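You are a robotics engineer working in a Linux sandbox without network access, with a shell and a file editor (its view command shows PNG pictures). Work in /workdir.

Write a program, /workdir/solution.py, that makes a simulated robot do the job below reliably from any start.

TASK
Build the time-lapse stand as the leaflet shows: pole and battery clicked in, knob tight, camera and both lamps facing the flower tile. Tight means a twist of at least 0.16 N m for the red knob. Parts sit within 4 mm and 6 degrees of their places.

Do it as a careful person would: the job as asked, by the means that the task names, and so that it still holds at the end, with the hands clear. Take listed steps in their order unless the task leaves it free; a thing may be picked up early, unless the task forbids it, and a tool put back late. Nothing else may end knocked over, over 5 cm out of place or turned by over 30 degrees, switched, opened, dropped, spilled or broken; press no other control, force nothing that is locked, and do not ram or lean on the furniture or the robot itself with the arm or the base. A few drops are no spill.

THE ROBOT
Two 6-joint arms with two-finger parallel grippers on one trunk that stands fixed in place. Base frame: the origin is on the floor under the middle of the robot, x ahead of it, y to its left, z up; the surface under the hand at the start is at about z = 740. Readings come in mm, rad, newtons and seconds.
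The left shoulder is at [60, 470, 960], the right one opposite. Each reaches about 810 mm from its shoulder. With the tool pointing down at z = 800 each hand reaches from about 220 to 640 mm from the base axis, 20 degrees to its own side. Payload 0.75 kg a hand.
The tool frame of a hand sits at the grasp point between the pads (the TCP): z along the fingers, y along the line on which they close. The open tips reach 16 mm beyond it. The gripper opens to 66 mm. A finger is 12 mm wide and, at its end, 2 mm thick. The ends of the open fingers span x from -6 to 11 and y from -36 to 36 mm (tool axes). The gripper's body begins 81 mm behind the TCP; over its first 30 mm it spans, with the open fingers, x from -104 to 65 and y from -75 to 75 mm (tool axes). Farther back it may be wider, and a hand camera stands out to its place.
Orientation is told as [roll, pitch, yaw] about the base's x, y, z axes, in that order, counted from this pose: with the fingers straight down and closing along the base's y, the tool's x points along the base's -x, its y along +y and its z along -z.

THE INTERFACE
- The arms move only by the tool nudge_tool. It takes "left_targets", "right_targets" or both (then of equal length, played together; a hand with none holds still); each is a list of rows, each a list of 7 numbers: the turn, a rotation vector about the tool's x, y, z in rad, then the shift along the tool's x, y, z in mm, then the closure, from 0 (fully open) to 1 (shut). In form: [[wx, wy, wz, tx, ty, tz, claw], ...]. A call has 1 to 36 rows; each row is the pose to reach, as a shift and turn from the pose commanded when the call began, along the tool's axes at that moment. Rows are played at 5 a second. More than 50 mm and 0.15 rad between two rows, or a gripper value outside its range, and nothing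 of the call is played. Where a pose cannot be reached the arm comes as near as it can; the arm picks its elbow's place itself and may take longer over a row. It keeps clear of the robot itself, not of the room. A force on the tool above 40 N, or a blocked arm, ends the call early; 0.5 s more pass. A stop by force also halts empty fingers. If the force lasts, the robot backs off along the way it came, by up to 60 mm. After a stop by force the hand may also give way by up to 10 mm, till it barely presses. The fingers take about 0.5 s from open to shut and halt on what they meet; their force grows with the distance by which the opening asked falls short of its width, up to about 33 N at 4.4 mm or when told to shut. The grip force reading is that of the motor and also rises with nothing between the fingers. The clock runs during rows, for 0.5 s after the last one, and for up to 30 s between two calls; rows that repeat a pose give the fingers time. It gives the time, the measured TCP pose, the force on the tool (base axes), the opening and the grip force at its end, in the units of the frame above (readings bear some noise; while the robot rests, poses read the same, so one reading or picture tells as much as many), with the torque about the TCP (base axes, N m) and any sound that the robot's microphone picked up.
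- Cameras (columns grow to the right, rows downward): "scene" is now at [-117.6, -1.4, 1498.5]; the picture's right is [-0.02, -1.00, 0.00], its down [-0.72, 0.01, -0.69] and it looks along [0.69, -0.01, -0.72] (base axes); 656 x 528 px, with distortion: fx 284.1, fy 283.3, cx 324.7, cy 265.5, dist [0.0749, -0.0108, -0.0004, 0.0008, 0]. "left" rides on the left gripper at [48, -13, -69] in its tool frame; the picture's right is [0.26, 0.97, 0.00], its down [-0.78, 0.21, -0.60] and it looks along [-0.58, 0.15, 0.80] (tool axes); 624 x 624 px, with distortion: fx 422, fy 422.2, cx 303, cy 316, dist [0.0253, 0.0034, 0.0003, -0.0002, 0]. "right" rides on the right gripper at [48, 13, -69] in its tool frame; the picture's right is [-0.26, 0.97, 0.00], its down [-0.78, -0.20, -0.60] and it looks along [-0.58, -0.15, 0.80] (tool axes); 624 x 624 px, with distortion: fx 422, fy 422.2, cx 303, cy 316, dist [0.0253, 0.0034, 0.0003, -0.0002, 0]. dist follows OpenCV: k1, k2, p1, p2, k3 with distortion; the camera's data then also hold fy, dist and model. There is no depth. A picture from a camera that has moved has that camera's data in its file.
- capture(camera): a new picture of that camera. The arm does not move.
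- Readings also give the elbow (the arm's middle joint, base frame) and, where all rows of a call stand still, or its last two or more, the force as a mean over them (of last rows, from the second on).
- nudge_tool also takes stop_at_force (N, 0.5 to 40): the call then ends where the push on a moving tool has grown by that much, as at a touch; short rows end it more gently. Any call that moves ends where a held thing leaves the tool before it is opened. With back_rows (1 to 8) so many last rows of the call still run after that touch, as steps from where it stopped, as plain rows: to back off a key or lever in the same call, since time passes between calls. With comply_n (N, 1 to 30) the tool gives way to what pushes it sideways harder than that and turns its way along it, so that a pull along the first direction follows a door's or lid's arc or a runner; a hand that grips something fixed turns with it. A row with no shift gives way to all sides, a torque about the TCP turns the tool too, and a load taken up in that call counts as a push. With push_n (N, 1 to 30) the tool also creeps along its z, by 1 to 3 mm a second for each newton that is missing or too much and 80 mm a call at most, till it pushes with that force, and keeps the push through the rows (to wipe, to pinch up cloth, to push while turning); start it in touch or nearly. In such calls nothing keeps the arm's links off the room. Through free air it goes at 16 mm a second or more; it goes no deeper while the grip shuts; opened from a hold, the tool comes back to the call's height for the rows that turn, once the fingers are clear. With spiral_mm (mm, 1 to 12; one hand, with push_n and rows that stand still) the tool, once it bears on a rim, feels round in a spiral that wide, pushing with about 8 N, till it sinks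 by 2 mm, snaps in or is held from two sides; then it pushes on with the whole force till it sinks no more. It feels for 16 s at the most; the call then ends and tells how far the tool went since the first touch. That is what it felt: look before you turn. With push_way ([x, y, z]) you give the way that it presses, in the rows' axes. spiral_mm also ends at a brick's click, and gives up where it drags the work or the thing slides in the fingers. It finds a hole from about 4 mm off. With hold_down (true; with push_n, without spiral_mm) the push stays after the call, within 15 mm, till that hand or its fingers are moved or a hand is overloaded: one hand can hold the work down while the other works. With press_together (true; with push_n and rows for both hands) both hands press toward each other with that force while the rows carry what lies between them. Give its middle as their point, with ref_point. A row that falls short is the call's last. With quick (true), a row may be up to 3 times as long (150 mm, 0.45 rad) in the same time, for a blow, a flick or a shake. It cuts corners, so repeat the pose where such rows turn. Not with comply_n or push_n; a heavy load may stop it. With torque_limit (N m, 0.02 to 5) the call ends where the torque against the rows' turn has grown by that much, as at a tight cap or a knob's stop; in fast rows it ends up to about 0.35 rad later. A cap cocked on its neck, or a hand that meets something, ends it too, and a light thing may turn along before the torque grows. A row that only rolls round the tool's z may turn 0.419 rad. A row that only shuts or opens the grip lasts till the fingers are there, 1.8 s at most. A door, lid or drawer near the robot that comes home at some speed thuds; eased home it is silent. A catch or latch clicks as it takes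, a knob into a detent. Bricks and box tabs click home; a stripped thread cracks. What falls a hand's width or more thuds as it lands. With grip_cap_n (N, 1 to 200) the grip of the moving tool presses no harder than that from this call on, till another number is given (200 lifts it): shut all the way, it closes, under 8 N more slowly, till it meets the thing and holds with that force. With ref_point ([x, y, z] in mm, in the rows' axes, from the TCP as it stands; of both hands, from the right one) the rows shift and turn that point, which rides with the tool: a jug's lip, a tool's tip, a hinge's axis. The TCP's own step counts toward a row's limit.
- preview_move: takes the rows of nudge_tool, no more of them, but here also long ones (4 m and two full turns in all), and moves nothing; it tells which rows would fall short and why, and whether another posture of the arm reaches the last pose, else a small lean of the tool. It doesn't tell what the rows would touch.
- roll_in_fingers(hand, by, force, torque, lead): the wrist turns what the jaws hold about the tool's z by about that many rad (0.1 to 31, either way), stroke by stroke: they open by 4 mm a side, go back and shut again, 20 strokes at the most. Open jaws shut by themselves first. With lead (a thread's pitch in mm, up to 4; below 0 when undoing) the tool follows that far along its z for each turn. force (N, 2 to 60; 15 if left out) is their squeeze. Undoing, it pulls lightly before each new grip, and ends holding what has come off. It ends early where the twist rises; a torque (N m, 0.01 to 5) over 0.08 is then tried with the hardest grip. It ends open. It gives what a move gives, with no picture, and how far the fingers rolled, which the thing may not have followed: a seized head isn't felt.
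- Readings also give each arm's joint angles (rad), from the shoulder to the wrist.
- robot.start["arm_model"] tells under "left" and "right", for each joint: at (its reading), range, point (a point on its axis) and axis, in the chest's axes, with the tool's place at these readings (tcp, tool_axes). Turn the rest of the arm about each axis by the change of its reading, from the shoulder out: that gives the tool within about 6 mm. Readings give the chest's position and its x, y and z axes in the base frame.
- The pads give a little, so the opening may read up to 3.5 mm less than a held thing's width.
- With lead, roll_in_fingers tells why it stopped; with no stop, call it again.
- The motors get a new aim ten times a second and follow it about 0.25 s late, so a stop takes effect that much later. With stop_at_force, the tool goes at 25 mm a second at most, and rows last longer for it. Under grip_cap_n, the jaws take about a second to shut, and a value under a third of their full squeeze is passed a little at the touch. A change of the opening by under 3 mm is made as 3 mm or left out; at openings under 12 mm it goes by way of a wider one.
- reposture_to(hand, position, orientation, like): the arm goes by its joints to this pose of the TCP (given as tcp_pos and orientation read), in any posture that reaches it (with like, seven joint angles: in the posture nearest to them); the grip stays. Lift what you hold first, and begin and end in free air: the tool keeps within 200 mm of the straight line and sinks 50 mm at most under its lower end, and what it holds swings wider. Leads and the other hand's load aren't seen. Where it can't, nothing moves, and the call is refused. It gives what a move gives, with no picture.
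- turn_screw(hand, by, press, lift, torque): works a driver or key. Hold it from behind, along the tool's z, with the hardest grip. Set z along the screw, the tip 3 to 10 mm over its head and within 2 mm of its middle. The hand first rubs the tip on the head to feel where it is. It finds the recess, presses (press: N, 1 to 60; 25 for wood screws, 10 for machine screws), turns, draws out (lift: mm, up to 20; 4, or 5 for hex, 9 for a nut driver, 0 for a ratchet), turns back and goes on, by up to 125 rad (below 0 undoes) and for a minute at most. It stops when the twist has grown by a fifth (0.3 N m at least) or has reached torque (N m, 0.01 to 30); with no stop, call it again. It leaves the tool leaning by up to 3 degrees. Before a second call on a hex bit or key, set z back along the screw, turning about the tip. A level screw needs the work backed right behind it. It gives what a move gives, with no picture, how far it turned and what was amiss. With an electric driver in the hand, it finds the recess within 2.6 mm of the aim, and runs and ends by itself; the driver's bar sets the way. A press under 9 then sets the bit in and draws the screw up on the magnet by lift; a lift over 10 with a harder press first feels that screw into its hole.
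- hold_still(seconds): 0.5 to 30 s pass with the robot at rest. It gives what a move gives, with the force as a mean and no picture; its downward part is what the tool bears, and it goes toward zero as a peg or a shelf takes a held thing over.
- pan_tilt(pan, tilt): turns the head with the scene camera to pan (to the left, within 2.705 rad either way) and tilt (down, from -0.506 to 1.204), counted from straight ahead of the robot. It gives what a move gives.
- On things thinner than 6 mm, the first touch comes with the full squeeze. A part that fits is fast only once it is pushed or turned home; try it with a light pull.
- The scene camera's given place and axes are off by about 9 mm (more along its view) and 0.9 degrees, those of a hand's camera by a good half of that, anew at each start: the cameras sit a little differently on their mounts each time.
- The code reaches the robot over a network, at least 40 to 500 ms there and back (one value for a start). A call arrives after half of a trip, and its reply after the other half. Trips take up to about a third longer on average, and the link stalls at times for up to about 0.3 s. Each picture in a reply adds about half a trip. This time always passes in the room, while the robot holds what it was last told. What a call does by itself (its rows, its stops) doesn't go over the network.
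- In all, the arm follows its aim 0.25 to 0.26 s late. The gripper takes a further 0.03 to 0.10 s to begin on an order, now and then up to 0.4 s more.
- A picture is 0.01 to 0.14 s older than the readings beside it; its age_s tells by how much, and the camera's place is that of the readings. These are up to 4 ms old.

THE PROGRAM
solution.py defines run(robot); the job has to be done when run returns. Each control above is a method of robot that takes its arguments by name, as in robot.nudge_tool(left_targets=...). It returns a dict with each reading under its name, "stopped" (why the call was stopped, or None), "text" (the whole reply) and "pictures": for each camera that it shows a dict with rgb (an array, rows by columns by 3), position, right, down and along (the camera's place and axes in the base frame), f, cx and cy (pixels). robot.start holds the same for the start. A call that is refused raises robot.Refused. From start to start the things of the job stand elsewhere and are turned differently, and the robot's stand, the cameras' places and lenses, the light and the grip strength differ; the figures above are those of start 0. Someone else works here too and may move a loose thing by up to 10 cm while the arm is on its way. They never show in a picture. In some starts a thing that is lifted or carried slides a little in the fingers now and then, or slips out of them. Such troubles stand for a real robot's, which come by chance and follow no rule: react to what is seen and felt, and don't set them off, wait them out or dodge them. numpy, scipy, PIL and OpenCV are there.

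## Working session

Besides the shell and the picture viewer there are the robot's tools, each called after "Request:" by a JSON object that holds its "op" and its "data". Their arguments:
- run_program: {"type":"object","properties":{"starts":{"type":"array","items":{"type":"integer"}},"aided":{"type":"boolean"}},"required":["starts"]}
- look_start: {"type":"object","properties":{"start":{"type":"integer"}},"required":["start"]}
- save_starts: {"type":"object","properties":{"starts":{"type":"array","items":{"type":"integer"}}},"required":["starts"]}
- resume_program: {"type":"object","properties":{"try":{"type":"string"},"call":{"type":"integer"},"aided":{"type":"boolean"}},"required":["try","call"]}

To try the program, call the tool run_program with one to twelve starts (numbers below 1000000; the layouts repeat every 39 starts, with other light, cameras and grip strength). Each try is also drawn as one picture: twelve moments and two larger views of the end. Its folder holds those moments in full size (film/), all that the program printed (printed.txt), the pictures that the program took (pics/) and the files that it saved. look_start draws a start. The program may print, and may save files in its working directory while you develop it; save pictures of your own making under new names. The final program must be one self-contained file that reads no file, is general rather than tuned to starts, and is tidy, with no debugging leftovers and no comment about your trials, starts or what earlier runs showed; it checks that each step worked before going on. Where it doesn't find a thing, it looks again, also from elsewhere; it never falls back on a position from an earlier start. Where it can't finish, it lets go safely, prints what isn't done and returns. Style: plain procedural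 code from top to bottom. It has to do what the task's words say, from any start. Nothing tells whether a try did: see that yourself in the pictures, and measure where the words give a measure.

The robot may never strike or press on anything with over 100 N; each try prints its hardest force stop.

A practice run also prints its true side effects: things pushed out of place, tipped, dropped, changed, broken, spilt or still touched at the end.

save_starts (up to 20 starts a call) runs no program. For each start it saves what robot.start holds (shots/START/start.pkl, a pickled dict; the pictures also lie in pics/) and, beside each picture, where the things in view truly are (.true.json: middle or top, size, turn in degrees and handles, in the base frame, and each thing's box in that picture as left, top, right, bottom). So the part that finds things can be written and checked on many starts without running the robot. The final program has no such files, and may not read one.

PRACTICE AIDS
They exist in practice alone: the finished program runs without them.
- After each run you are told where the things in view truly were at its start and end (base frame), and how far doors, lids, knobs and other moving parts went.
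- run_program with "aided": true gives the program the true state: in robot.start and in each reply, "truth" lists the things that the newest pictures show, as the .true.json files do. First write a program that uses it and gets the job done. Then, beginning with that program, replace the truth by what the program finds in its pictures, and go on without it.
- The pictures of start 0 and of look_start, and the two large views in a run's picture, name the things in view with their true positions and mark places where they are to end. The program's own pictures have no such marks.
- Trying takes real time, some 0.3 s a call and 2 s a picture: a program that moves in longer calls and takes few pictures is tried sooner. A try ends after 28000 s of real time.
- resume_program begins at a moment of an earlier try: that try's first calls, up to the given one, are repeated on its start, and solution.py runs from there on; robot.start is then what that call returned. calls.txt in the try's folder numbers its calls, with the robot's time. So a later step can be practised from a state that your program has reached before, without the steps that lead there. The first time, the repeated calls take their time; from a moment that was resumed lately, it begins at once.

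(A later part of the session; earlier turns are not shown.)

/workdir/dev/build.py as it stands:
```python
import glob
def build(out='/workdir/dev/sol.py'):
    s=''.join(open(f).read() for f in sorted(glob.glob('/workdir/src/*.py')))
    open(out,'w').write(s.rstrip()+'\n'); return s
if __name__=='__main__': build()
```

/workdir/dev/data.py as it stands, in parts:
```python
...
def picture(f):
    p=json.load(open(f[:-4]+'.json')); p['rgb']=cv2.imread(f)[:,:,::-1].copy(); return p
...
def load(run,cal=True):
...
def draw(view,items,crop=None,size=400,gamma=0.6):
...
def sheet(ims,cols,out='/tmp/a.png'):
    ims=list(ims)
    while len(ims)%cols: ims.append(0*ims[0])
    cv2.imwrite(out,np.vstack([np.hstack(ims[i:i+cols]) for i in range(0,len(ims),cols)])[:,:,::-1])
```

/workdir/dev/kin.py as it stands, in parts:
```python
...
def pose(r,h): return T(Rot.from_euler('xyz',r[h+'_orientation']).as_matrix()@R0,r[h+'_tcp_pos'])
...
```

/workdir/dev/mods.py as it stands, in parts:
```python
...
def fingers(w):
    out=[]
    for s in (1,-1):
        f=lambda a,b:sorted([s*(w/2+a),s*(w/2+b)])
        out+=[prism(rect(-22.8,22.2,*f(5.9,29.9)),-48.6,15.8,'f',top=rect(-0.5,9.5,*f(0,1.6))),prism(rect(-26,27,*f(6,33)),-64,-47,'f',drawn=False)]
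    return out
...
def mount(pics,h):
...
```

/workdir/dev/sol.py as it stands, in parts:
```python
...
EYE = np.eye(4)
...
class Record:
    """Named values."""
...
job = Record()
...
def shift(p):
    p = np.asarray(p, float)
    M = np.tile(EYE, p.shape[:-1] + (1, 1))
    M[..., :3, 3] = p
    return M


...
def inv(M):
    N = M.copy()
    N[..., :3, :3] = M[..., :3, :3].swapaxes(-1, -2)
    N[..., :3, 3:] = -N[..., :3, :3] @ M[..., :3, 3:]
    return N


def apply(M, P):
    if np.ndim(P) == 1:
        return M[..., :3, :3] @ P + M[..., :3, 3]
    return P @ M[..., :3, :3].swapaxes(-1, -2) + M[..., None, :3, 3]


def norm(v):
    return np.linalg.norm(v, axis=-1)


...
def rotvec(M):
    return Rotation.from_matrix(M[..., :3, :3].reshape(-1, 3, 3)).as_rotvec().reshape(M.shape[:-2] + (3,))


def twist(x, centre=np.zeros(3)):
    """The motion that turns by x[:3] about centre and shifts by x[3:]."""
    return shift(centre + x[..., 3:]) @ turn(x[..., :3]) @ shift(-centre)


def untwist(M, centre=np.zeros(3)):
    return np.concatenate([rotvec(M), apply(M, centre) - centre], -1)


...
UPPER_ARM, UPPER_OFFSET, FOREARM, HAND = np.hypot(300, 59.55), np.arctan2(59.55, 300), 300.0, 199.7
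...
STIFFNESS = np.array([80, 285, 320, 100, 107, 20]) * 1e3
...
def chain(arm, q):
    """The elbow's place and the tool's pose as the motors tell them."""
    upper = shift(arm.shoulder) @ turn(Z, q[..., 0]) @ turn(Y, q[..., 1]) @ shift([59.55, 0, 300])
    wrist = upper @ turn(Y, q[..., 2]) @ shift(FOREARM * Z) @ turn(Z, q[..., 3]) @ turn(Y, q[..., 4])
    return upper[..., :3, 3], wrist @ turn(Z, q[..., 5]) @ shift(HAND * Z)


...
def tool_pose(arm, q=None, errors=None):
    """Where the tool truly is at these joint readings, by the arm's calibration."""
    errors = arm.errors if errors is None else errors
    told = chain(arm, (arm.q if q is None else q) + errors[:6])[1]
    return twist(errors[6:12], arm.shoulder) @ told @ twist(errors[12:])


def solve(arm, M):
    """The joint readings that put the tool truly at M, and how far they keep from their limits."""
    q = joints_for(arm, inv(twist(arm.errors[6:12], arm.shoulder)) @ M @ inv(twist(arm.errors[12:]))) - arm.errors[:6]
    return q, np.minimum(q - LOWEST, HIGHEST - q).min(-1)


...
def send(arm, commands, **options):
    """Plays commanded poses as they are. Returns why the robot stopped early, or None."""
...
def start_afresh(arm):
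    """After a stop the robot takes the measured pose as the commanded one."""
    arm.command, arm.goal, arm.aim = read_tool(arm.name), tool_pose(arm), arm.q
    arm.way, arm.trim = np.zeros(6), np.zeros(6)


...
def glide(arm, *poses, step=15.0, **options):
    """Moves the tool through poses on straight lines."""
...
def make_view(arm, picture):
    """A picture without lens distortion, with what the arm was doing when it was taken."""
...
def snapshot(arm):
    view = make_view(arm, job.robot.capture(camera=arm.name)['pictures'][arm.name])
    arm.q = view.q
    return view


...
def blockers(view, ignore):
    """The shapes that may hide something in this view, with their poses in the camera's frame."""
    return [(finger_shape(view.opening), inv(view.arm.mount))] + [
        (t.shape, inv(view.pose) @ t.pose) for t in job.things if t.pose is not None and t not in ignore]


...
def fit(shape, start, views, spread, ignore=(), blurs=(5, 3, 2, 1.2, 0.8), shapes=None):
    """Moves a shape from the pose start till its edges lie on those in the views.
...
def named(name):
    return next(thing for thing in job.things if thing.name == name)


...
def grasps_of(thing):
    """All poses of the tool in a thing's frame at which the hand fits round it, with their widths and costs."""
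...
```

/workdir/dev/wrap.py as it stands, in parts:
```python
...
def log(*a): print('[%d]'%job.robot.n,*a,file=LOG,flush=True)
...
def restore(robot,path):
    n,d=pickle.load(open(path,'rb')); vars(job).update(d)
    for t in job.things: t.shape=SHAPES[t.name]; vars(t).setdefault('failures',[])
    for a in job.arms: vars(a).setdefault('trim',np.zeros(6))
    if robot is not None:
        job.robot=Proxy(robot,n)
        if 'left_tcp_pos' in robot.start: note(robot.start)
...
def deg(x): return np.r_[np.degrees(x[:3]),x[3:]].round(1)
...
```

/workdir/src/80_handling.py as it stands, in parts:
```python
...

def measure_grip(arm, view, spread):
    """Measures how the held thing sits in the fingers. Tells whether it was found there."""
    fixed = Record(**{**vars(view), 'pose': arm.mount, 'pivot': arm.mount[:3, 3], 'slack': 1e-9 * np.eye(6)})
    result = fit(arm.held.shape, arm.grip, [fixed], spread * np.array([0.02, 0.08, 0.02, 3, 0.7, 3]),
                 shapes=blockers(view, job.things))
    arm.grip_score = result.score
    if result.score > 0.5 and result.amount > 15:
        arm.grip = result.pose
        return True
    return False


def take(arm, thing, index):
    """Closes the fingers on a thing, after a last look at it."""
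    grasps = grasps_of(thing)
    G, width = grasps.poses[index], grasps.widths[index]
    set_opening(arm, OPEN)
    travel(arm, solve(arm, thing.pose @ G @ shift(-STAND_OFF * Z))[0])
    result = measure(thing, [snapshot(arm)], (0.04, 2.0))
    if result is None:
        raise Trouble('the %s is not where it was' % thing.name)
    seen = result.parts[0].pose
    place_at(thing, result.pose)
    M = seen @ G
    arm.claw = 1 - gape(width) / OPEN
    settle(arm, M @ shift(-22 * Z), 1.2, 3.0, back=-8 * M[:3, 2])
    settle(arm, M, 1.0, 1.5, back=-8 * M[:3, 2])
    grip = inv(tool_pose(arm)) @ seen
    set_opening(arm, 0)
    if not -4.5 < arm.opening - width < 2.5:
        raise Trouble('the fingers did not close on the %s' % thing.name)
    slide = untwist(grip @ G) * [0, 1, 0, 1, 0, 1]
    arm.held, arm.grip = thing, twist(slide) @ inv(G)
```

```bash
cd /workdir; cat > dev/fric2.py <<'E'
import sys,glob; sys.path.insert(0,'/workdir/dev')
from sol import *
np.set_printoptions(precision=2,suppress=True,linewidth=180)
A=np.load(sorted(glob.glob('/workdir/runs/*/fr.npy'))[-1])
arm=Record(shoulder=np.zeros(3)); kind,q0,c,q,W=A[:,1],A[:,2:8],A[:,8:14],A[:,14:20],A[:,20:26]
def jac(q):
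    T=chain(arm,q)[1]; return untwist(chain(arm,q+1e-5*np.eye(6))[1]@inv(T),T[:3,3])/1e-5
J=np.array([jac(x) for x in q]); tau=-np.einsum('nij,nj->ni',J,np.c_[W[:,3:]*1e3,W[:,:3]])/1e3
# fit K (and offsets) so that the aim's position error is least
def res(x):
    ct=q+tau*x[:6]*1e-3+x[6:]*1e-3; e=np.einsum('nij,ni->nj',J,ct-c); return (e*[200,200,200,2,2,2]).ravel()
r=least_squares(res,np.r_[1e6/STIFFNESS,np.zeros(6)]); x=r.x; print('K',1e3/x[:6],'off',x[6:])
e=res(x).reshape(-1,6)/[.2,.2,.2,2,2,2]; print('aim err std',e.std(0),'max rot',np.percentile(norm(e[:,:3]),[50,90,99]),'pos',np.percentile(norm(e[:,3:]),[50,90,99]))
for k in(1,2,3): i=np.flatnonzero(kind==k); print('change',k,(e[i]-e[i-1]).std(0))
print(e[:16])
rw=norm(apply(chain(arm,q)[1],-HAND*Z)[:,:2])/1000
for j in range(6):
    for w in(-1,1):
        i=(q-q0)[:,j]*w>0.003; F=np.c_[rw*0+1,rw-.45][i]; k=np.linalg.lstsq(F,tau[i,j],rcond=None)[0]; print(j,w,i.sum(),k,'res',(tau[i,j]-F@k).std().round(2),'=mrad',((tau[i,j]-F@k).std()*x[j]).round(1),'by kind',np.array([np.mean((tau[i,j]-F@k)[kind[i]==m]) for m in range(4)]))
E
python dev/fric2.py
```

```text
K [-39439.02     88.92   -191.49     47.17    122.03     64.03] off [-0.62 -4.58  3.39 -0.94 -7.36 -0.22]
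aim err std [10.64  9.5   7.69  2.5   2.25  3.25] max rot [14.24 23.76 33.72] pos [ 4.27  6.26 11.46]
change 1 [4.77 3.73 4.39 1.25 1.09 2.09]
change 2 [3.95 4.15 3.21 0.84 0.72 1.84]
change 3 [3.95 4.07 3.03 0.77 0.83 1.81]
[[-19.86 -22.57   5.22   5.01  -2.67   2.63]
 [-22.2  -19.75   1.26   4.38  -3.09   3.87]
 [-20.02 -22.72   0.47   4.74  -2.19   3.3 ]
 [-15.78 -21.4    3.78   4.3   -2.49   1.83]
 [  2.32   8.26  -0.4   -4.47   0.63  -3.17]
 [ -2.72   3.48  -1.07  -4.07   0.33  -0.32]
 [ -0.57   2.14   0.73  -3.34   0.17  -2.58]
 [ -2.34   3.63   0.63  -3.42   0.54  -0.88]
 [-14.49   9.28  11.78  -5.64  -2.95   0.12]
 [ -7.19   8.42  12.26  -4.16  -2.96  -0.64]
 [ -9.93   9.56   9.87  -4.44  -2.62  -2.26]
 [ -6.12   6.17   8.19  -4.67  -2.74  -1.78]
 [ -6.02 -11.47  -5.55   4.45  -1.49   4.53]
 [ -9.32  -6.85  -0.95   3.76  -0.63   2.17]
 [ -4.7   -9.39  -6.22   3.65  -1.47   2.95]
 [ -7.21  -6.15  -2.99   3.01  -1.99   3.62]]
0 -1 145 [0.07 2.73] res 0.66 =mrad -0.0 by kind [ 0.1   0.09 -0.04 -0.22]
0 1 146 [-0.06 -1.5 ] res 0.67 =mrad -0.0 by kind [-0.08  0.02  0.02  0.07]
1 -1 138 [-0.91  3.32] res 0.83 =mrad 9.4 by kind [-0.01 -0.14  0.14  0.1 ]
1 1 148 [ 0.33 -3.51] res 0.77 =mrad 8.7 by kind [ 0.02 -0.02  0.03 -0.04]
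2 -1 142 [-1.53 -2.85] res 0.92 =mrad -4.8 by kind [ 0.   -0.   -0.03  0.03]
2 1 139 [1.68 4.36] res 0.98 =mrad -5.1 by kind [ 0.07 -0.09  0.14 -0.09]
3 -1 135 [-0.09  0.18] res 0.22 =mrad 4.6 by kind [-0.01  0.01 -0.04  0.03]
3 1 136 [ 0.07 -0.07] res 0.23 =mrad 4.9 by kind [ 0.01  0.02 -0.03 -0.01]
4 -1 136 [0.08 3.17] res 1.49 =mrad 12.2 by kind [-0.07 -0.08  0.16  0.08]
4 1 140 [ 0.39 -3.02] res 1.43 =mrad 11.8 by kind [ 0.09  0.    0.03 -0.22]
5 -1 130 [-0.01  0.07] res 0.03 =mrad 0.5 by kind [-0.  0.  0. -0.]
5 1 141 [0.   0.03] res 0.03 =mrad 0.5 by kind [ 0.  0. -0. -0.]
```

```bash
cd /workdir; cat > dev/fric3.py <<'E'
import sys,glob; sys.path.insert(0,'/workdir/dev')
from sol import *
np.set_printoptions(precision=2,suppress=True,linewidth=180)
A=np.load('/workdir/runs/033_start7/fr.npy')
arm=Record(shoulder=np.zeros(3)); kind,q0,c,q,W=A[:,1],A[:,2:8],A[:,8:14],A[:,14:20],A[:,20:26]
def jac(q):
    T=chain(arm,q)[1]; return untwist(chain(arm,q+1e-5*np.eye(6))[1]@inv(T),T[:3,3])/1e-5
J=np.array([jac(x) for x in q]); J[:,:,3:]/=1000
way=np.sign(q-q0)*(np.abs(q-q0)>0.003); ok=(kind==0)&(np.abs(way).min(1)>0); print(ok.sum())
rw=norm(apply(chain(arm,q)[1],-HAND*Z)[:,:2])/1000
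print(np.c_[way,W][ok][:14])
def tau(x): return way*(x[:6]+x[6:12]*(rw[:,None]-.45))+x[12:18]+x[18:24]*(rw[:,None]-.45)
def H(name,t,lam):
    Jw,Jv=J[:,:,:3],J[:,:,3:]
    if name=='pinv':
        f=lambda Jx: np.linalg.solve(Jx.transpose(0,2,1)@Jx+lam**2*np.eye(3),np.einsum('nij,ni->nj',Jx,t)[...,None])[...,0]
        return np.c_[f(Jv),f(Jw)]
    if name=='full':
        w=np.linalg.solve(J.transpose(0,2,1)@J+lam**2*np.eye(6),np.einsum('nij,ni->nj',J,t)[...,None])[...,0]; return np.c_[w[:,3:],w[:,:3]]
for name in('pinv','full'):
    r=least_squares(lambda x:((H(name,tau(x),x[24])-W)[ok]*[1,1,1,0,0,0]).ravel(),np.r_[np.ones(6),np.zeros(18),0.02])
    print(name,(H(name,tau(r.x),r.x[24])-W)[ok].std(0),W[ok].std(0)); print(r.x[:24].reshape(4,6),r.x[24])
E
python dev/fric3.py
```

```text
88
[[-1.    1.    1.    1.    1.   -1.   -0.2   0.1   1.9  -0.1  -0.09  0.03]
 [ 1.   -1.   -1.   -1.   -1.    1.   -0.1  -0.1  -2.8   0.1   0.09 -0.06]
 [ 1.    1.   -1.   -1.   -1.    1.   -4.9   0.2   1.5  -0.04  0.04 -0.15]
 [-1.   -1.    1.    1.    1.   -1.    7.5   0.1  -5.3   0.08 -0.1   0.11]
 [ 1.    1.   -1.    1.   -1.    1.   -4.9   4.2   1.3   0.04  0.15  0.05]
 [-1.   -1.    1.   -1.    1.   -1.    6.5  -4.8  -2.7  -0.09 -0.14 -0.07]
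 [ 1.    1.   -1.    1.   -1.    1.   -5.5   7.1   1.7   0.02  0.14 -0.01]
 [-1.   -1.    1.   -1.    1.   -1.    5.6  -9.3  -2.   -0.05 -0.19  0.01]
 [-1.   -1.   -1.   -1.   -1.    1.    0.4  -1.5  -4.    0.15 -0.05  0.07]
 [ 1.    1.    1.    1.    1.   -1.    0.8   0.    2.4  -0.13  0.01 -0.12]
 [-1.   -1.   -1.   -1.    1.    1.   -0.6   0.5  -5.   -0.06 -0.13  0.  ]
 [ 1.    1.    1.    1.   -1.   -1.    0.3  -1.    3.1   0.05  0.14  0.03]
 [ 1.    1.    1.    1.   -1.    1.   -2.2   1.    1.6  -0.12 -0.01  0.03]
 [-1.   -1.   -1.   -1.    1.   -1.   -0.2  -0.1  -4.6  -0.04 -0.17 -0.04]]
pinv [2.35 2.53 1.87 0.68 0.74 0.49] [5.37 5.71 2.63 0.11 0.12 0.08]
[[ 0.15 -1.68 -2.09  0.05 -0.02  1.  ]
 [ 1.71 -4.21 -8.9  -0.16  0.56  0.  ]
 [-0.05  0.14  0.11  0.06 -0.55 -0.  ]
 [ 0.11 -0.38 -0.65  0.02 -1.3   0.  ]] 0.000996350804456209
full [0.84 1.05 0.62 0.95 0.84 0.65] [5.37 5.71 2.63 0.11 0.12 0.08]
[[ 0.05 -1.68 -1.   -0.07 -0.12  0.04]
 [ 1.41 -3.43 -0.56  0.93  1.04  0.25]
 [-0.07  0.51  0.08  0.14 -0.    0.06]
 [ 0.64  1.01 -0.8   0.12  0.71 -0.54]] 0.05945124407202608
```

```bash
cd /workdir; cat >> dev/fric3.py <<'E'
print()
T=chain(arm,q)[1]; wr=apply(T,-HAND*Z)
Jc=J[:,:3,3:]+np.cross(J[:,:3,:3],((wr-T[:,:3,3])/1000)[:,None])
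t_tcp=np.einsum('nij,nj->ni',J[:,:3,3:],W[:,:3]); t_wr=np.einsum('nij,nj->ni',Jc,W[:,:3]); t_m=np.einsum('nij,nj->ni',J[:,3:,:3],W[:,3:])
t_full=np.einsum('nij,nj->ni',J[:,:3,:3],W[:,3:])
for name,t in(('tcp',np.c_[t_tcp,t_m]),('wrist',np.c_[t_wr,t_m]),('wrist+m',np.c_[t_wr+t_full,t_m])):
  print(name)
  for j in range(6):
    o=''
    for w in(-1,1):
        i=way[:,j]*w>0; F=np.c_[rw*0+1,rw-.45][i]; k=np.linalg.lstsq(F,t[i,j],rcond=None)[0]; o+='  %+d %s res %.3f'%(w,k,(t[i,j]-F@k).std())
    print(j,o)
E
python dev/fric3.py | tail -22
```

```text
tcp
0   -1 [-0.08 -2.73] res 0.655  +1 [0.07 1.38] res 0.663
1   -1 [ 0.91 -3.24] res 0.862  +1 [-0.33  3.35] res 0.803
2   -1 [1.52 3.19] res 0.941  +1 [-1.66 -4.72] res 1.005
3   -1 [ 0.06 -0.01] res 0.027  +1 [-0.06 -0.04] res 0.033
4   -1 [0.14 0.01] res 0.079  +1 [-0.15  0.13] res 0.062
5   -1 [ 0.01 -0.07] res 0.029  +1 [-0.   -0.03] res 0.034
wrist
0   -1 [ 0.01 -0.28] res 0.259  +1 [-0.02  0.45] res 0.246
1   -1 [2.07 3.87] res 0.299  +1 [-1.07 -2.09] res 0.287
2   -1 [ 0.89 -1.12] res 0.324  +1 [-0.65  0.97] res 0.314
3   -1 [ 0.06 -0.01] res 0.027  +1 [-0.06 -0.04] res 0.033
4   -1 [0.14 0.01] res 0.079  +1 [-0.15  0.13] res 0.062
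5   -1 [ 0.01 -0.07] res 0.029  +1 [-0.   -0.03] res 0.034
wrist+m
0   -1 [ 0.02 -0.28] res 0.261  +1 [-0.02  0.56] res 0.234
1   -1 [2.07 3.79] res 0.280  +1 [-1.07 -1.94] res 0.271
2   -1 [ 0.9  -1.46] res 0.263  +1 [-0.66  1.33] res 0.267
3   -1 [ 0.06 -0.01] res 0.027  +1 [-0.06 -0.04] res 0.033
4   -1 [0.14 0.01] res 0.079  +1 [-0.15  0.13] res 0.062
5   -1 [ 0.01 -0.07] res 0.029  +1 [-0.   -0.03] res 0.034
```

```bash
cd /workdir; cat >> dev/fric3.py <<'E'
print('----')
tau=-np.c_[t_wr,t_m]; J[:,:,3:]*=1000
def res(x):
    ct=q+tau*x[:6]*1e-3+x[6:12]*1e-3+np.outer(rw-.45,np.r_[0,x[12:14],0,0,0])*1e-3; e=np.einsum('nij,ni->nj',J,ct-c); return (e*[100,100,100,2,2,2]).ravel()
r=least_squares(res,np.r_[1e6/STIFFNESS,np.zeros(8)]); x=r.x; print('K',1e3/x[:6],'off',x[6:])
e=res(x).reshape(-1,6)/[.1,.1,.1,2,2,2]; print('aim err std',e.std(0),'max rot',np.percentile(norm(e[:,:3]),[50,90,99]),'pos',np.percentile(norm(e[:,3:]),[50,90,99]))
for k in(1,2,3): i=np.flatnonzero(kind==k); print('change',k,(e[i]-e[i-1]).std(0))
d=(q-c)*1e3
print(np.c_[d,tau,(q-q0)*1e3][8:24].round(1))
E
python dev/fric3.py | sed -n '/----/,$p'
```

```text
----
K [351.22 125.14 124.73  28.15  33.09  64.26] off [ -0.63  -2.8    2.81  -0.99  -5.17  -0.05 -34.44  14.35]
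aim err std [5.99 4.7  4.47 1.26 1.36 1.88] max rot [ 7.87 12.85 17.35] pos [2.31 3.95 5.16]
change 1 [4.99 4.15 3.7  1.26 1.18 2.02]
change 2 [3.95 4.23 3.03 0.76 0.82 1.95]
change 3 [4.29 4.7  3.5  0.72 0.85 2.02]
[[ -2.7  -6.3  12.2 -13.4  13.3   5.6  -0.1   0.7  -0.8  -0.1  -0.1  -0.1  28.4  28.5 -26.2 -41.5 -31.7  35.4]
 [ -6.1  -3.3   5.   -5.8   8.9  -1.7   0.    0.9  -1.   -0.1  -0.1  -0.1   4.6  10.9 -15.1  -0.4 -12.5   0.6]
 [ -3.5  -1.3   6.1 -11.6  12.3   7.2   0.    1.2  -0.9  -0.1  -0.2  -0.    6.6   6.   -2.9  -9.8  -0.6  13. ]
 [ -5.2  -3.7   6.7  -9.9   9.    7.8   0.2   1.2  -1.   -0.   -0.   -0.    2.4   1.6  -3.4  -2.3  -7.2   4.5]
 [ -0.6  17.1 -10.2  -6.    3.6  -0.2   0.1  -2.2   0.6   0.    0.2   0.  -27.5 -29.3  30.3  40.9  32.6 -44. ]
 [  2.8  17.7  -6.2 -13.2   4.    6.4   0.   -1.7   0.8  -0.    0.2  -0.   -4.6  -7.2  11.9   0.8   8.4  -1.4]
 [ -1.   16.5  -8.2  -9.2   3.7   1.7   0.3  -1.8   0.7   0.1   0.1   0.1  -7.8  -5.1   2.    8.1   3.7  -8.6]
 [ -1.8  15.2  -7.3  -5.8   3.5  -3.3  -0.2  -1.9   0.5   0.    0.2   0.   -4.8  -5.2   4.9   7.4   3.8  -9. ]
 [ -0.1  -9.5   6.1  -3.4   2.1  -1.   -0.3   1.   -0.8   0.1  -0.1  -0.   28.6  30.4 -27.2  34.8 -31.4  32.6]
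 [ -2.8  -9.7   6.1  -1.9   2.5   1.1   0.3   0.9  -0.8   0.1  -0.1   0.    5.3   7.7  -7.9   9.5  -7.6  10.1]
 [ -2.9 -11.4   7.5  -5.5   2.2  -0.    0.2   1.   -0.8   0.1  -0.2   0.    3.9   2.3  -2.6   0.4  -4.2   2.8]
 [ -2.8  -7.3   4.7  -7.3   3.9  -0.5   0.1   1.1  -0.8   0.1  -0.2   0.    4.1   8.   -6.7   2.2  -2.3   3.5]
 [ -0.5  11.4  -4.7   1.1  -8.6   4.4   0.   -1.7   0.7  -0.    0.2   0.  -29.7 -37.1  35.9 -28.6  25.4 -31.1]
 [  2.5  11.4  -5.4  -0.7  -6.9   3.9  -0.3  -1.8   0.7  -0.    0.2   0.   -5.1  -7.8   7.2  -9.9   9.7  -8.5]
 [  3.6  14.3  -8.    0.5  -6.4   8.    0.   -2.1   0.7  -0.    0.1   0.   -2.9  -1.    1.4  -2.8   4.5   0.2]
 [  2.1  11.7  -3.3   1.4  -9.8   8.6  -0.2  -2.    0.7  -0.1   0.1  -0.   -5.5  -6.5   8.7  -3.    0.6  -3.5]]
```

```bash
cd /workdir; cat > solution.py <<'E'
import sys; sys.path.insert(0,'/workdir/dev')
from wrap import *
def run(robot):
    restore(robot,'/workdir/runs/031_start0/ck_pole.pkl')
    arm=job.arms[0]; b=named('base'); depth=26; rng=np.random.default_rng(1)
    rim=shift(depth*Z)@job.goal
    def st(tag):
        P=inv(rim)@tool_pose(arm)@arm.grip
        log(tag,'rot',np.degrees(rotvec(P)).round(1),'foot',P[:3,3].round(1),'F',arm.force)
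    def T(p): return rim@shift(p)@inv(arm.grip)
    for trial in range(8):
        log('--- trial'); arm.trim[:]=0
        glide(arm,T(20*Z),T(12*Z),learn=0.7)
        glide(arm,T(7*Z),learn=0.6)
        glide(arm,T(2*Z),learn=0.5); st('hover')
        send(arm,np.array([arm.command]*2),push_n=[3,6][trial%2],spiral_mm=3,push_way=(arm.command[:3,:3].T@-Z).tolist()); st('spiral')
        start_afresh(arm)
        glide(arm,shift(10*Z)@arm.goal,T(22*Z))
        v=snapshot(arm); fixed=Record(**{**vars(v),'pose':arm.mount@EYE,'pivot':arm.mount[:3,3],'slack':1e-9*np.eye(6)})
        # fit in the part's frame, with a tight axial prior
        fixed.pose=inv(arm.grip)@arm.mount; fixed.pivot=fixed.pose[:3,3]
        r=fit(arm.held.shape,EYE,[fixed],[.06,.06,.02,3,3,.3],shapes=blockers(v,job.things)); log('grip',round(r.score,2),deg(untwist(r.pose))); arm.grip=arm.grip@r.pose
        r=fit(b.shape,b.pose,[v],[.003,.003,.02,2,2,.7],[b]); new=shift(depth*Z)@r.parts[0].pose@job.local; log('base',round(r.score,2),deg(untwist(inv(rim)@new))); rim=new; b.pose=r.pose
E
```

```text
(no output)
```

Request:
{"op": "resume_program", "data": {"try": "031_start0", "call": 98}}

```text
start 0: the program ran to its end; ended at 351 s after 48 calls; force stops 0; side effects: rig pole is still touched; picture: runs/034_start0/film.png
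truly, at the start (base frame, mm): stand base middle [415.0, -11.0, 763.0], turned -89.0 degrees; flower tile middle [305.0, -213.0, 754.0], turned -110.0 degrees; camera boom middle [479.0, -193.0, 765.0], turned -86.0 degrees; counterweight middle [321.0, 266.0, 756.0], turned 87.0 degrees; little camera middle [682.0, -246.0, 758.0], turned 0.0 degrees; little lamp middle [439.0, 257.0, 764.0], turned 67.0 degrees; little lamp middle [440.0, 167.0, 755.0], turned 89.0 degrees; orange battery middle [389.0, 260.0, 759.0], turned -155.0 degrees; square pole middle [490.0, 299.0, 833.0], turned -95.0 degrees; red knob middle [345.0, 175.0, 758.0], turned 26.0 degrees; pole and lamp board middle [416.0, 259.0, 750.0], turned -94.0 degrees; boom and camera board middle [408.0, -265.0, 748.0], turned -90.0 degrees; camera stand leaflet middle [746.0, 109.0, 873.0], turned -108.0 degrees
truly, at the end (base frame, mm): stand base middle [415.0, 0.0, 763.0], turned -86.0 degrees; flower tile middle [305.0, -213.0, 754.0], turned -110.0 degrees; camera boom middle [479.0, -193.0, 765.0], turned -86.0 degrees; counterweight middle [320.0, 266.0, 756.0], turned 88.0 degrees; little camera middle [682.0, -246.0, 758.0], turned 0.0 degrees; little lamp middle [438.0, 258.0, 764.0], turned 67.0 degrees; little lamp middle [440.0, 168.0, 755.0], turned 89.0 degrees; orange battery middle [388.0, 260.0, 759.0], turned -155.0 degrees; square pole middle [478.0, -1.0, 878.0], turned -85.0 degrees; red knob middle [344.0, 175.0, 758.0], turned 26.0 degrees; pole and lamp board middle [416.0, 260.0, 750.0], turned -94.0 degrees; camera stand leaflet middle [746.0, 109.0, 873.0], turned -108.0 degrees; boom and camera board middle [408.0, -265.0, 748.0], turned -90.0 degrees
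```

```bash
cd /workdir; cut -c1-420 runs/034*/log.txt | sed "s/  */ /g; s/\[ /[/g; s/{.*}//"; tail -5 runs/034*/printed.txt
```

```text
[98] --- trial
[101] hover rot [0.3 -0.1 0.2] foot [-0.1 1.3 3.7] F [1.4 -0.4 2.2]
[102] nudge_tool  | the left tool went since the first touch: [-3.1, 1.1, -25.0] / stopped in row 2 (left hand): it sank and bears again, or is held from two sides; the commanded pose is now the measured one
[102] spiral rot [0.4 -1. 0.5] foot [0.1 -1.7 -27.6] F [-4. 2. 2.1]
[104] grip 0.86 [0.6 -2.4 0.7 1.8 2.1 0.1]
[104] base 0.9 [0. 0. 0.4 -1.7 -0.5 0.2]
[104] --- trial
[107] hover rot [-0.3 0.1 0.3] foot [0.4 0.4 0.2] F [-6.7 6. 1.1]
[108] nudge_tool  | the left tool went since the first touch: [0.3, 0.7, -0.9]
[108] spiral rot [-0.7 -2.3 -1.9] foot [2.3 0.4 -28.5] F [-6.5 0.6 7.9]
[110] grip 0.53 [-1.2 -1.4 1. 2.1 -1.9 0. ]
[110] base 0.69 [-0.1 0. 1.9 -1.8 0.2 -0.2]
[110] --- trial
[113] hover rot [-1.6 1.7 0.7] foot [-11.6 -0.2 -13.4] F [-3.4 2.7 -7.6]
[114] nudge_tool  | the left tool went since the first touch: [-1.0, -0.4, -4.4] / stopped in row 2 (left hand): it sank and bears again, or is held from two sides; the commanded pose is now the measured one
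[114] spiral rot [0.6 -2.6 0.6] foot [-0.9 2.1 -13.4] F [-4.1 1.6 -0.4]
[116] grip 0.61 [1.7 4.7 0.7 -7.3 2.6 0.3]
[116] base 0.67 [-0.2 0.3 0.2 -3.8 1.7 -0.6]
[116] --- trial
[119] hover rot [-0.4 0.2 0.1] foot [-1.5 -0.9 -0.6] F [-7.1 5.7 2. ]
[120] nudge_tool  | the left tool went since the first touch: [1.8, 0.4, -1.3]
[120] spiral rot [0.5 -1.5 1.9] foot [2.5 3.6 -3.1] F [2. 0.8 8.1]
[122] grip 0.89 [-0.3 1.2 -1.2 1.9 -2.4 0. ]
[122] base 0.76 [-0.3 0.2 0.3 -1.2 -0.4 -1. ]
[122] --- trial
[125] hover rot [-0.1 0.3 0.2] foot [-2.1 -0.3 -1.7] F [-6.4 4.5 2.3]
[126] nudge_tool  | the left tool went since the first touch: [-1.3, 1.5, -24.9] / stopped in row 2 (left hand): it sank and bears again, or is held from two sides; the commanded pose is now the measured one
[126] spiral rot [-0. -1.9 0.4] foot [-0.8 -0.4 -26.8] F [-2.8 1.9 1.3]
[128] grip 0.84 [1.7 1.7 -1.3 -2.8 3.2 0.1]
[128] base 0.76 [-0.2 0.1 -0.1 0.8 0. -0.3]
[128] --- trial
[131] hover rot [-0.4 0.3 0.1] foot [-1.8 -1. -0.9] F [-6.9 6.1 1.7]
[132] nudge_tool  | the left tool went since the first touch: [-1.1, 2.0, -1.1]
[132] spiral rot [1.4 -1.7 0.3] foot [0.6 1.6 -2.4] F [-3.2 1.8 7.3]
[134] grip 0.96 [-1.2 -0.3 -0.1 1.5 -2.6 0. ]
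[134] base 0.91 [0.6 -0.5 -0.3 -4.3 0.4 2.2]
[134] --- trial
[137] hover rot [-0.6 0.5 0.2] foot [-1.7 -3. -2.6] F [-6.5 4.7 1.9]
[138] nudge_tool  | the left tool went since the first touch: [0.5, -0.8, -24.8] / stopped in row 2 (left hand): it sank and bears again, or is held from two sides; the commanded pose is now the measured one
[138] spiral rot [-0.6 -0.9 0.2] foot [1.3 -1.1 -29.4] F [-1.3 1. 0.9]
[140] grip 0.74 [5.7 0.1 -0.5 -2.2 9. 0.4]
[140] base 0.8 [-0.7 0.5 0.9 1.9 -1.5 -2.1]
[140] --- trial
[143] hover rot [0.1 0.2 0. ] foot [-1.1 -0.3 1.6] F [-3.9 3.9 1.3]
[144] nudge_tool  | the left tool went since the first touch: [2.5, -1.8, -0.6]
[144] spiral rot [0.2 -1.4 -0.3] foot [4.1 3.4 -1.8] F [-8.4 6.5 10. ]
[146] grip 0.64 [-5.7 -0.7 0.4 1.6 -8.6 0.4]
[146] base 0.88 [0.6 -0.5 -0.3 -4.1 0.5 1.9]
```

```bash
cd /workdir; cat > /tmp/g.py <<'E'
import os; os.chdir('/tmp')
import sys; sys.path.insert(0,'/workdir/dev')
from wrap import *
from data import picture,draw,sheet
restore(None,'/workdir/runs/031_start0/ck_pole.pkl')
arm=job.arms[0]; G=grasps_of(arm.held).poses; g0=inv(G[np.argmin([norm(untwist(g@arm.grip)*[50,50,50,1,1,1]) for g in G])])
print(deg(untwist(arm.grip@inv(g0))))
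ims=[]
for f in sorted(glob.glob('/workdir/runs/031_start0/pics/*.png'))[-4:]+sorted(glob.glob('/workdir/runs/032_start0/pics/*.png'))[-8:]+sorted(glob.glob('/workdir/runs/034_start0/pics/*.png'))[-8:]:
    v=make_view(arm,picture(f)); fixed=Record(**{**vars(v),'pose':arm.mount,'pivot':arm.mount[:3,3],'slack':1e-9*np.eye(6)})
    o=f[-27:-9]
    for sp in ([.02,.08,.02,3,.7,3],[.002,.08,.002,3,.2,3]):
        r=fit(arm.held.shape,g0,[fixed],sp,shapes=blockers(v,job.things)); o+='  %.2f %3d %s'%(r.score,r.amount,deg(untwist(inv(g0)@r.pose)))
    print(o); ims.append(draw(fixed,[(arm.held.shape,r.pose)],None,500))
sheet([ims[i] for i in(3,4,13)],3)
E
python /tmp/g.py | sed 's/  */ /g'
```

```text
[ 0.2 0.1 0.1 -0. 0.1 0.4]
31_start0/pics/103 0.93 64 [-0.8 -0.1 0.9 0.5 -0.9 2.3] 0.76 60 [-0. 0.2 0. 0.2 -0. 3.1]
31_start0/pics/105 0.91 61 [-0.1 0.2 0.7 -0. -0.1 1.2] 0.90 61 [-0. 0.3 0. -0.1 0.1 1.5]
31_start0/pics/114 0.92 59 [ 0.2 -0. -0. 0.3 0.1 -0.6] 0.90 60 [ 0. -0.1 0. 0.4 -0.1 -0.9]
31_start0/pics/122 0.87 59 [-0.2 -0.3 -0.7 0.5 -0.2 -1.2] 0.89 60 [ 0. -0.2 0. 0.5 -0.1 -1.2]
32_start0/pics/136 0.86 60 [ 0. 0.6 -1.2 -0.6 0.2 -0.6] 0.79 60 [-0.1 0.6 -0. -0.6 0.1 -0.4]
32_start0/pics/149 0.91 60 [ 0.1 0.7 -1.8 -0.6 0.2 -0.3] 0.81 62 [ 0. 0.7 -0. -0.6 -0.1 -0.5]
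32_start0/pics/162 0.92 61 [ 0.1 0.7 -1.7 -0.6 0.2 -0.4] 0.83 62 [ 0. 0.7 -0. -0.6 -0.2 -0.6]
32_start0/pics/175 0.89 60 [ 0.1 0.7 -1.5 -0.7 0.2 -0.3] 0.81 61 [-0. 0.7 -0. -0.7 0. -0.2]
32_start0/pics/188 0.93 61 [ 0.1 0.7 -1.8 -0.6 0.2 -0.5] 0.81 61 [-0. 0.6 -0. -0.6 0. -0.4]
32_start0/pics/201 0.95 62 [ 0.5 0.9 -0.2 -0.7 0.3 0.1] 0.85 62 [ 0. 0.7 -0. -0.5 -0.2 -0.7]
32_start0/pics/214 0.93 62 [ 0.5 0.9 -0.2 -0.7 0.3 0.2] 0.84 63 [ 0. 0.7 -0. -0.5 -0.2 -0.6]
32_start0/pics/227 0.94 62 [ 0.4 0.9 -0.2 -0.7 0.2 0.1] 0.86 62 [ 0. 0.7 -0. -0.5 -0.2 -0.6]
34_start0/pics/131 0.79 55 [ 0.1 -2.4 -0.8 2.6 0.4 -0.6] 0.74 54 [-0. -2.5 -0. 2.6 0.1 -0.7]
34_start0/pics/138 0.59 53 [ 0.2 -2.9 -1.9 4.1 0.3 0.3] 0.46 55 [-0. -3. -0. 4.1 -0.1 0.4]
34_start0/pics/145 0.90 63 [ 0.1 3.6 0.2 -2.8 0.1 -1. ] 0.91 66 [ 0. 3.5 0. -2.5 -0. -0.4]
34_start0/pics/152 0.89 62 [ 0.3 1.8 -2. -1. 0.5 -0.6] 0.76 63 [ 0. 1.6 -0. -0.8 -0.1 -1. ]
34_start0/pics/159 0.93 59 [ 0.5 2.1 -0.1 -1.1 0.4 0.5] 0.82 63 [-0. 1.7 -0. -1.1 0.2 0.4]
34_start0/pics/166 0.86 63 [ 0.3 2.9 -1.7 -2.2 0.5 -0.8] 0.76 64 [-0. 2.7 -0. -2. 0. -1.5]
34_start0/pics/172 0.89 55 [ 0.8 -0.5 -0.4 0.8 1.6 0.5] 0.75 57 [ 0. -0.7 0. 1.2 0.2 -1.4]
34_start0/pics/179 0.92 65 [ 0.1 4.2 -1.6 -3.2 0.2 0.4] 0.82 65 [-0. 4. -0. -3.2 0.1 0.1]
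```

View /tmp/a.png

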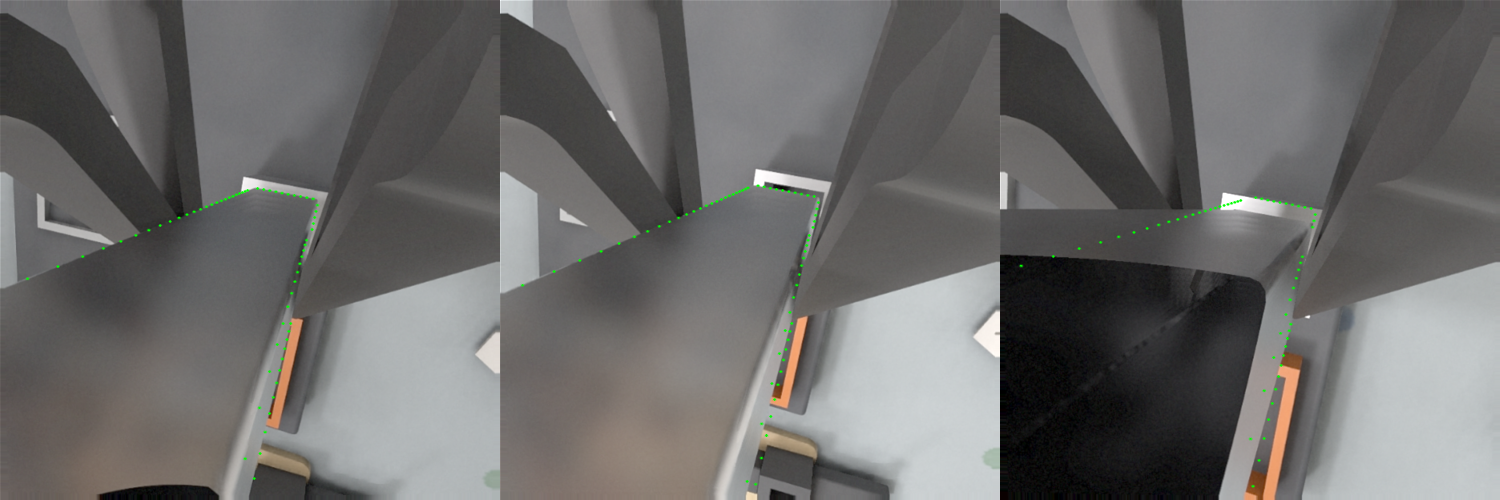

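```bash
cd /workdir; python - <<'E'
p='src/80_handling.py'; s=open(p).read()
a=s.index('def measure_grip'); b=s.index('def take')
s=s[:a]+'''def between_pads(grip, grasp):
    """The nearest pose in the tool's frame at which a thing has its faces flat on the pads."""
    return twist(untwist(grip @ grasp) * [0, 1, 0, 1, 0, 1]) @ inv(grasp)


def measure_grip(arm, view, spread=1.0):
    """Measures how the held thing sits in the fingers. Tells whether it was found there."""
    fixed = Record(**{**vars(view), 'pose': arm.mount, 'pivot': arm.mount[:3, 3], 'slack': 1e-9 * np.eye(6)})
    result = fit(arm.held.shape, between_pads(arm.grip, arm.grasp), [fixed],
                 [0.003, 0.06 * spread, 0.003, 2 * spread, 0.25, 2 * spread], shapes=blockers(view, job.things))
    arm.grip_score = result.score
    if result.score > 0.5 and result.amount > 15:
        arm.grip = result.pose
        return True
    return False


'''+s[b:]
s=s.replace('''    slide = untwist(grip @ G) * [0, 1, 0, 1, 0, 1]
    arm.held, arm.grip = thing, twist(slide) @ inv(G)
''','''    arm.held, arm.grasp, arm.grip = thing, G, between_pads(grip, G)
''')
open(p,'w').write(s)
E
python dev/build.py; cat > solution.py <<'E'
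import sys; sys.path.insert(0,'/workdir/dev')
from wrap import *
def run(robot):
    restore(robot,'/workdir/runs/031_start0/ck_pole.pkl')
    arm=job.arms[0]; b=named('base'); depth=26; half=np.array([13,13,0.]); 
    G=grasps_of(arm.held).poses; arm.grasp=G[np.argmin([norm(untwist(g@arm.grip)*[50,50,50,1,1,1]) for g in G])]
    rim=shift(depth*Z)@job.goal
    def st(tag):
        P=inv(rim)@tool_pose(arm)@arm.grip
        return '%s %s %.0f |'%(tag,((apply(P,s*half)-s*half)*(s+Z)).round(1),arm.force[2])
    for trial,s in enumerate([(1,1),(1,-1),(-1,-1),(-1,1)]*3):
        th=[0.08,0.14,0.2][trial//4]; drop=24*th
        s=np.r_[s,0.]; corner=s*half; arm.trim[:]=0
        def T(off,h,k=1): return rim@shift(-s*off+h*Z)@twist(np.r_[k*th*np.cross(Z,s),0,0,0],corner)@inv(arm.grip)
        o='%s %.2f '%(s[:2],th)
        glide(arm,T(2.5,22),T(2.5,13),learn=0.7)
        glide(arm,T(2.5,8),learn=0.6)
        glide(arm,T(2.5,3),learn=0.5); o+=st('hover')
        glide(arm,T(2.5,-drop-4)); o+=st('land')
        for off,h in((-0.5,-5),(-3.5,-6)): glide(arm,T(off,h-drop)); o+=st('sweep')
        glide(arm,T(-2.5,-8-drop,0.5)); o+=st('half')
        glide(arm,T(-1,-11-drop,0)); o+=st('straight')
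        glide(arm,T(0,-16-drop,0)); o+=st('down'); log(o)
        glide(arm,T(0,-3,0),T(0,22,0))
        v=snapshot(arm); ok=measure_grip(arm,v,1)
        r=fit(b.shape,b.pose,[v],[.003,.003,.02,2,2,.7],[b]); new=shift(depth*Z)@r.parts[0].pose@job.local; log('   grip',round(arm.grip_score,2),deg(untwist(arm.grip@arm.grasp)),'base',round(r.score,2),deg(untwist(inv(rim)@new))); rim=new; b.pose=r.pose
E
```

```text
(no output)
```

Request:
{"op": "resume_program", "data": {"try": "031_start0", "call": 98}}

```text
start 0: the program ran to its end; ended at 350 s after 132 calls; force stops 0; side effects: rig pole is still touched; picture: runs/035_start0/film.png
truly, at the start (base frame, mm): stand base middle [415.0, -11.0, 763.0], turned -89.0 degrees; flower tile middle [305.0, -213.0, 754.0], turned -110.0 degrees; camera boom middle [479.0, -193.0, 765.0], turned -86.0 degrees; counterweight middle [321.0, 266.0, 756.0], turned 87.0 degrees; little camera middle [682.0, -246.0, 758.0], turned 0.0 degrees; little lamp middle [439.0, 257.0, 764.0], turned 67.0 degrees; little lamp middle [440.0, 167.0, 755.0], turned 89.0 degrees; orange battery middle [389.0, 260.0, 759.0], turned -155.0 degrees; square pole middle [490.0, 299.0, 833.0], turned -95.0 degrees; red knob middle [345.0, 175.0, 758.0], turned 26.0 degrees; pole and lamp board middle [416.0, 259.0, 750.0], turned -94.0 degrees; boom and camera board middle [408.0, -265.0, 748.0], turned -90.0 degrees; camera stand leaflet middle [746.0, 109.0, 873.0], turned -108.0 degrees
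truly, at the end (base frame, mm): stand base middle [414.0, -9.0, 763.0], turned -88.0 degrees; flower tile middle [305.0, -213.0, 754.0], turned -110.0 degrees; camera boom middle [479.0, -193.0, 765.0], turned -86.0 degrees; counterweight middle [320.0, 266.0, 756.0], turned 88.0 degrees; little camera middle [682.0, -246.0, 758.0], turned 0.0 degrees; little lamp middle [438.0, 258.0, 764.0], turned 67.0 degrees; little lamp middle [440.0, 170.0, 755.0], turned 87.0 degrees; orange battery middle [388.0, 260.0, 759.0], turned -155.0 degrees; square pole middle [478.0, -1.0, 893.0], turned -88.0 degrees; red knob middle [344.0, 175.0, 758.0], turned 26.0 degrees; camera stand leaflet middle [746.0, 109.0, 873.0], turned -108.0 degrees; pole and lamp board middle [416.0, 260.0, 750.0], turned -94.0 degrees; boom and camera board middle [408.0, -265.0, 748.0], turned -90.0 degrees
```

```bash
cd /workdir; cut -c1-420 runs/035*/log.txt | sed "s/  */ /g; s/\[ /[/g; s/{.*}//"; tail -5 runs/035*/printed.txt
```

```text
[107] [1. 1.] 0.08 hover [-2.2 -1.8 2.8] 0 |land [-0.8 -1.6 -3.1] 2 |sweep [1.2 -0.8 -5.4] 2 |sweep [6.1 -0.6 -5.4] 3 |half [7.3 -0.4 -11. ] -6 |straight [7.4 -0.9 -11.1] -8 |down [7.1 -1. -11.3] 3 |
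[109] grip 0.83 [-0. -0.5 0.1 -0.4 0. 0.4] base 0.89 [0. 0. 0.1 -0.2 -0.1 0.6]
[118] [1. -1.] 0.08 hover [-3.7 -2.9 2.7] 0 |land [-3. -3.1 -5.8] 2 |sweep [-0.9 -2.4 -6. ] 4 |sweep [-0.2 -2.3 -6.1] 4 |half [1.6 -1.1 -5.2] 4 |straight [2.7 -1.5 -4. ] 7 |down [3.5 -2.7 -3.9] 11 |
[120] grip 0.9 [0.1 -1.9 0.1 -0.8 0.2 0.8] base 0.9 [-0. 0. -0. -0.2 0.1 -0.1]
[129] [-1. -1.] 0.08 hover [-0.1 -0.4 -0.4] 2 |land [-2.2 -1.9 -5.8] 2 |sweep [-1. 0. -6.4] -7 |sweep [0.3 3. -5. ] -6 |half [0.3 0.4 -4.7] 2 |straight [-1.6 1.2 -6.5] 2 |down [-4.9 0.3 -6. ] 8 |
[131] grip 0.94 [0. -5.8 0. -2.1 0. 1.2] base 0.88 [-0. -0. -0. 0.1 -0.1 0.1]
[140] [-1. 1.] 0.08 hover [-1.5 -1.9 3.6] 3 |land [-3. -0.5 -3.2] 3 |sweep [-3.3 -0.1 -3.3] 2 |sweep [-0.5 2.6 -4.3] 3 |half [-0. 6.2 -6.7] -5 |straight [0.3 5.8 -6.7] -3 |down [-0.5 5.5 -7.4] 7 |
[142] grip 0.92 [0. -6.2 0. -0.7 0.2 0.9] base 0.94 [0. -0. 0. -0.1 0. -0.3]
[151] [1. 1.] 0.14 hover [-3.3 -4.2 1.4] 2 |land [-3.1 -3.9 -8.8] 2 |sweep [1.8 -1.9 -7.7] 2 |sweep [5.9 -1.6 -7.5] 4 |half [7.5 -1.2 -12. ] -7 |straight [8.1 -0.6 -9.5] -6 |down [7.7 -1.1 -11.6] 2 |
[153] grip 0.88 [-0.1 -7.5 0. -0.5 -0.1 0.3] base 0.88 [-0. 0. -0.4 0. 1.1 0.4]
[162] [1. -1.] 0.14 hover [-3.8 -0.7 0.2] 2 |land [-1.6 -1.7 -7.9] 2 |sweep [0.5 -3.3 -6.9] 1 |sweep [1.2 -3.4 -7.5] 3 |half [1.7 -2.7 -7.4] 3 |straight [3.3 -3.2 -5.5] 5 |down [4.5 -5.3 -5.3] 9 |
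[164] grip 0.9 [0.1 -10.3 0.2 -2.4 -0.1 1. ] base 0.91 [0. -0.1 0.4 0. -1.2 -0.3]
[173] [-1. -1.] 0.14 hover [-2.7 -4.4 4.5] 1 |land [-1.9 -1.8 -9.1] 3 |sweep [0.9 1.2 -8.6] -4 |sweep [3.7 4.6 -8. ] -3 |half [3.2 4.5 -8.2] 8 |straight [-0.4 2.8 -8.2] 8 |down [-0.8 1.6 -19.5] 2 |
[175] grip 0.79 [-0.1 -4. -0. -2.7 0.1 2. ] base 0.92 [-0. 0. 0. -0.4 0.2 0. ]
[184] [-1. 1.] 0.14 hover [-3.4 -0.8 3.8] 2 |land [-2.9 -2.5 -6.1] 2 |sweep [-2.3 -4.3 -9. ] 3 |sweep [-2.1 -5.1 -8.9] 3 |half [-1.9 -4.5 -9.2] -4 |straight [-1.2 -2.8 -9. ] -1 |down [0.6 -2.5 -20.1] 3 |
[186] grip 0.43 [-0.1 -4. -0. -2.7 0.1 2. ] base 0.84 [-0. 0. 0.1 0. -0.4 -0.1]
[195] [1. 1.] 0.20 hover [-3. -2.5 2.2] 2 |land [-1.6 -1.3 -7.6] 2 |sweep [2.7 2.3 -8.1] 2 |sweep [5. 5.8 -8.6] 2 |half [4.5 5.1 -8.2] -2 |straight [3.9 4.3 -5.9] -1 |down [4.7 4.7 -6. ] 10 |
[197] grip 0.48 [-0.1 -4. -0. -2.7 0.1 2. ] base 0.87 [-0. -0. 0. 0. 0.1 -0.2]
[206] [1. -1.] 0.20 hover [-3.1 -0.9 1.9] 2 |land [-3. -4.8 -5.1] 4 |sweep [-2.3 -5.3 -5.2] 5 |sweep [-2. -5.3 -5.2] 7 |half [3.1 -4.4 -5.5] 6 |straight [5.9 -4.8 -4.1] 9 |down [8.2 -5. -4.2] 10 |
[208] grip 0.93 [0.1 -2.4 0.1 -2.3 0.2 2.5] base 0.88 [-0. -0. 0.1 -0.1 0.2 0.3]
[217] [-1. -1.] 0.20 hover [-1.2 -2.1 1.5] 2 |land [-1.8 -1.7 -8.5] 3 |sweep [-1. 0.2 -10.9] -6 |sweep [3.1 0.8 -10.6] -6 |half [4.1 1.4 -12.4] 5 |straight [2.9 1.2 -16.9] 2 |down [1.2 1.4 -22.6] 3 |
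[219] grip 0.87 [-0.1 2.1 0. -2.9 -0.3 2.8] base 0.87 [0. -0. -0.1 -0.2 -0.3 -0.1]
[228] [-1. 1.] 0.20 hover [-2.5 -1.6 4.4] 2 |land [-2.8 -2.7 -6.5] 1 |sweep [-2.1 -3.5 -8. ] 2 |sweep [-2.3 -3.6 -9.5] 4 |half [0.5 -2.1 -13.7] -5 |straight [1.8 -1.4 -15.7] -6 |down [2.1 -1.6 -20.2] 3 |
[230] grip 0.41 [-0.1 2.1 0. -2.9 -0.3 2.8] base 0.69 [-0.1 0.1 0.5 -2. -0.8 -0.1]
```

```bash
cd /workdir; cat > solution.py <<'E'
import sys; sys.path.insert(0,'/workdir/dev')
from wrap import *
def run(robot):
    restore(robot,'/workdir/runs/031_start0/ck_pole.pkl')
    arm=job.arms[0]; b=named('base'); depth=26; rng=np.random.default_rng(1)
    G=grasps_of(arm.held).poses; arm.grasp=G[np.argmin([norm(untwist(g@arm.grip)*[50,50,50,1,1,1]) for g in G])]
    rim=shift(depth*Z)@job.goal
    def st(tag):
        P=inv(rim)@tool_pose(arm)@arm.grip
        return '%s %s %s %.0f |'%(tag,np.degrees(rotvec(P)).round(1),P[:3,3].round(1),arm.force[2])
    def T(p): return rim@shift(p)@inv(arm.grip)
    for trial in range(15):
        arm.trim[:]=0; f=[1,2,3][trial%3]; o='%d '%f
        glide(arm,T(22*Z),T(14*Z),learn=0.7)
        glide(arm,T(9*Z),learn=0.6)
        glide(arm,T(4*Z),learn=0.5); o+=st('hover'); t=job.reading['time']
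        send(arm,np.array([arm.command]*2),push_n=f,spiral_mm=3,push_way=(arm.command[:3,:3].T@-Z).tolist()); o+=st('spiral'); log(o,round(job.reading['time']-t))
        start_afresh(arm)
        glide(arm,shift(8*Z)@arm.goal,T(-5*Z),T(22*Z))
        v=snapshot(arm); ok=measure_grip(arm,v,1)
        r=fit(b.shape,b.pose,[v],[.003,.003,.02,2,2,.7],[b]); new=shift(depth*Z)@r.parts[0].pose@job.local; log('   grip',round(arm.grip_score,2),deg(untwist(arm.grip@arm.grasp)),'base',round(r.score,2),deg(untwist(inv(rim)@new))); rim=new; b.pose=r.pose
E
```

```text
(no output)
```

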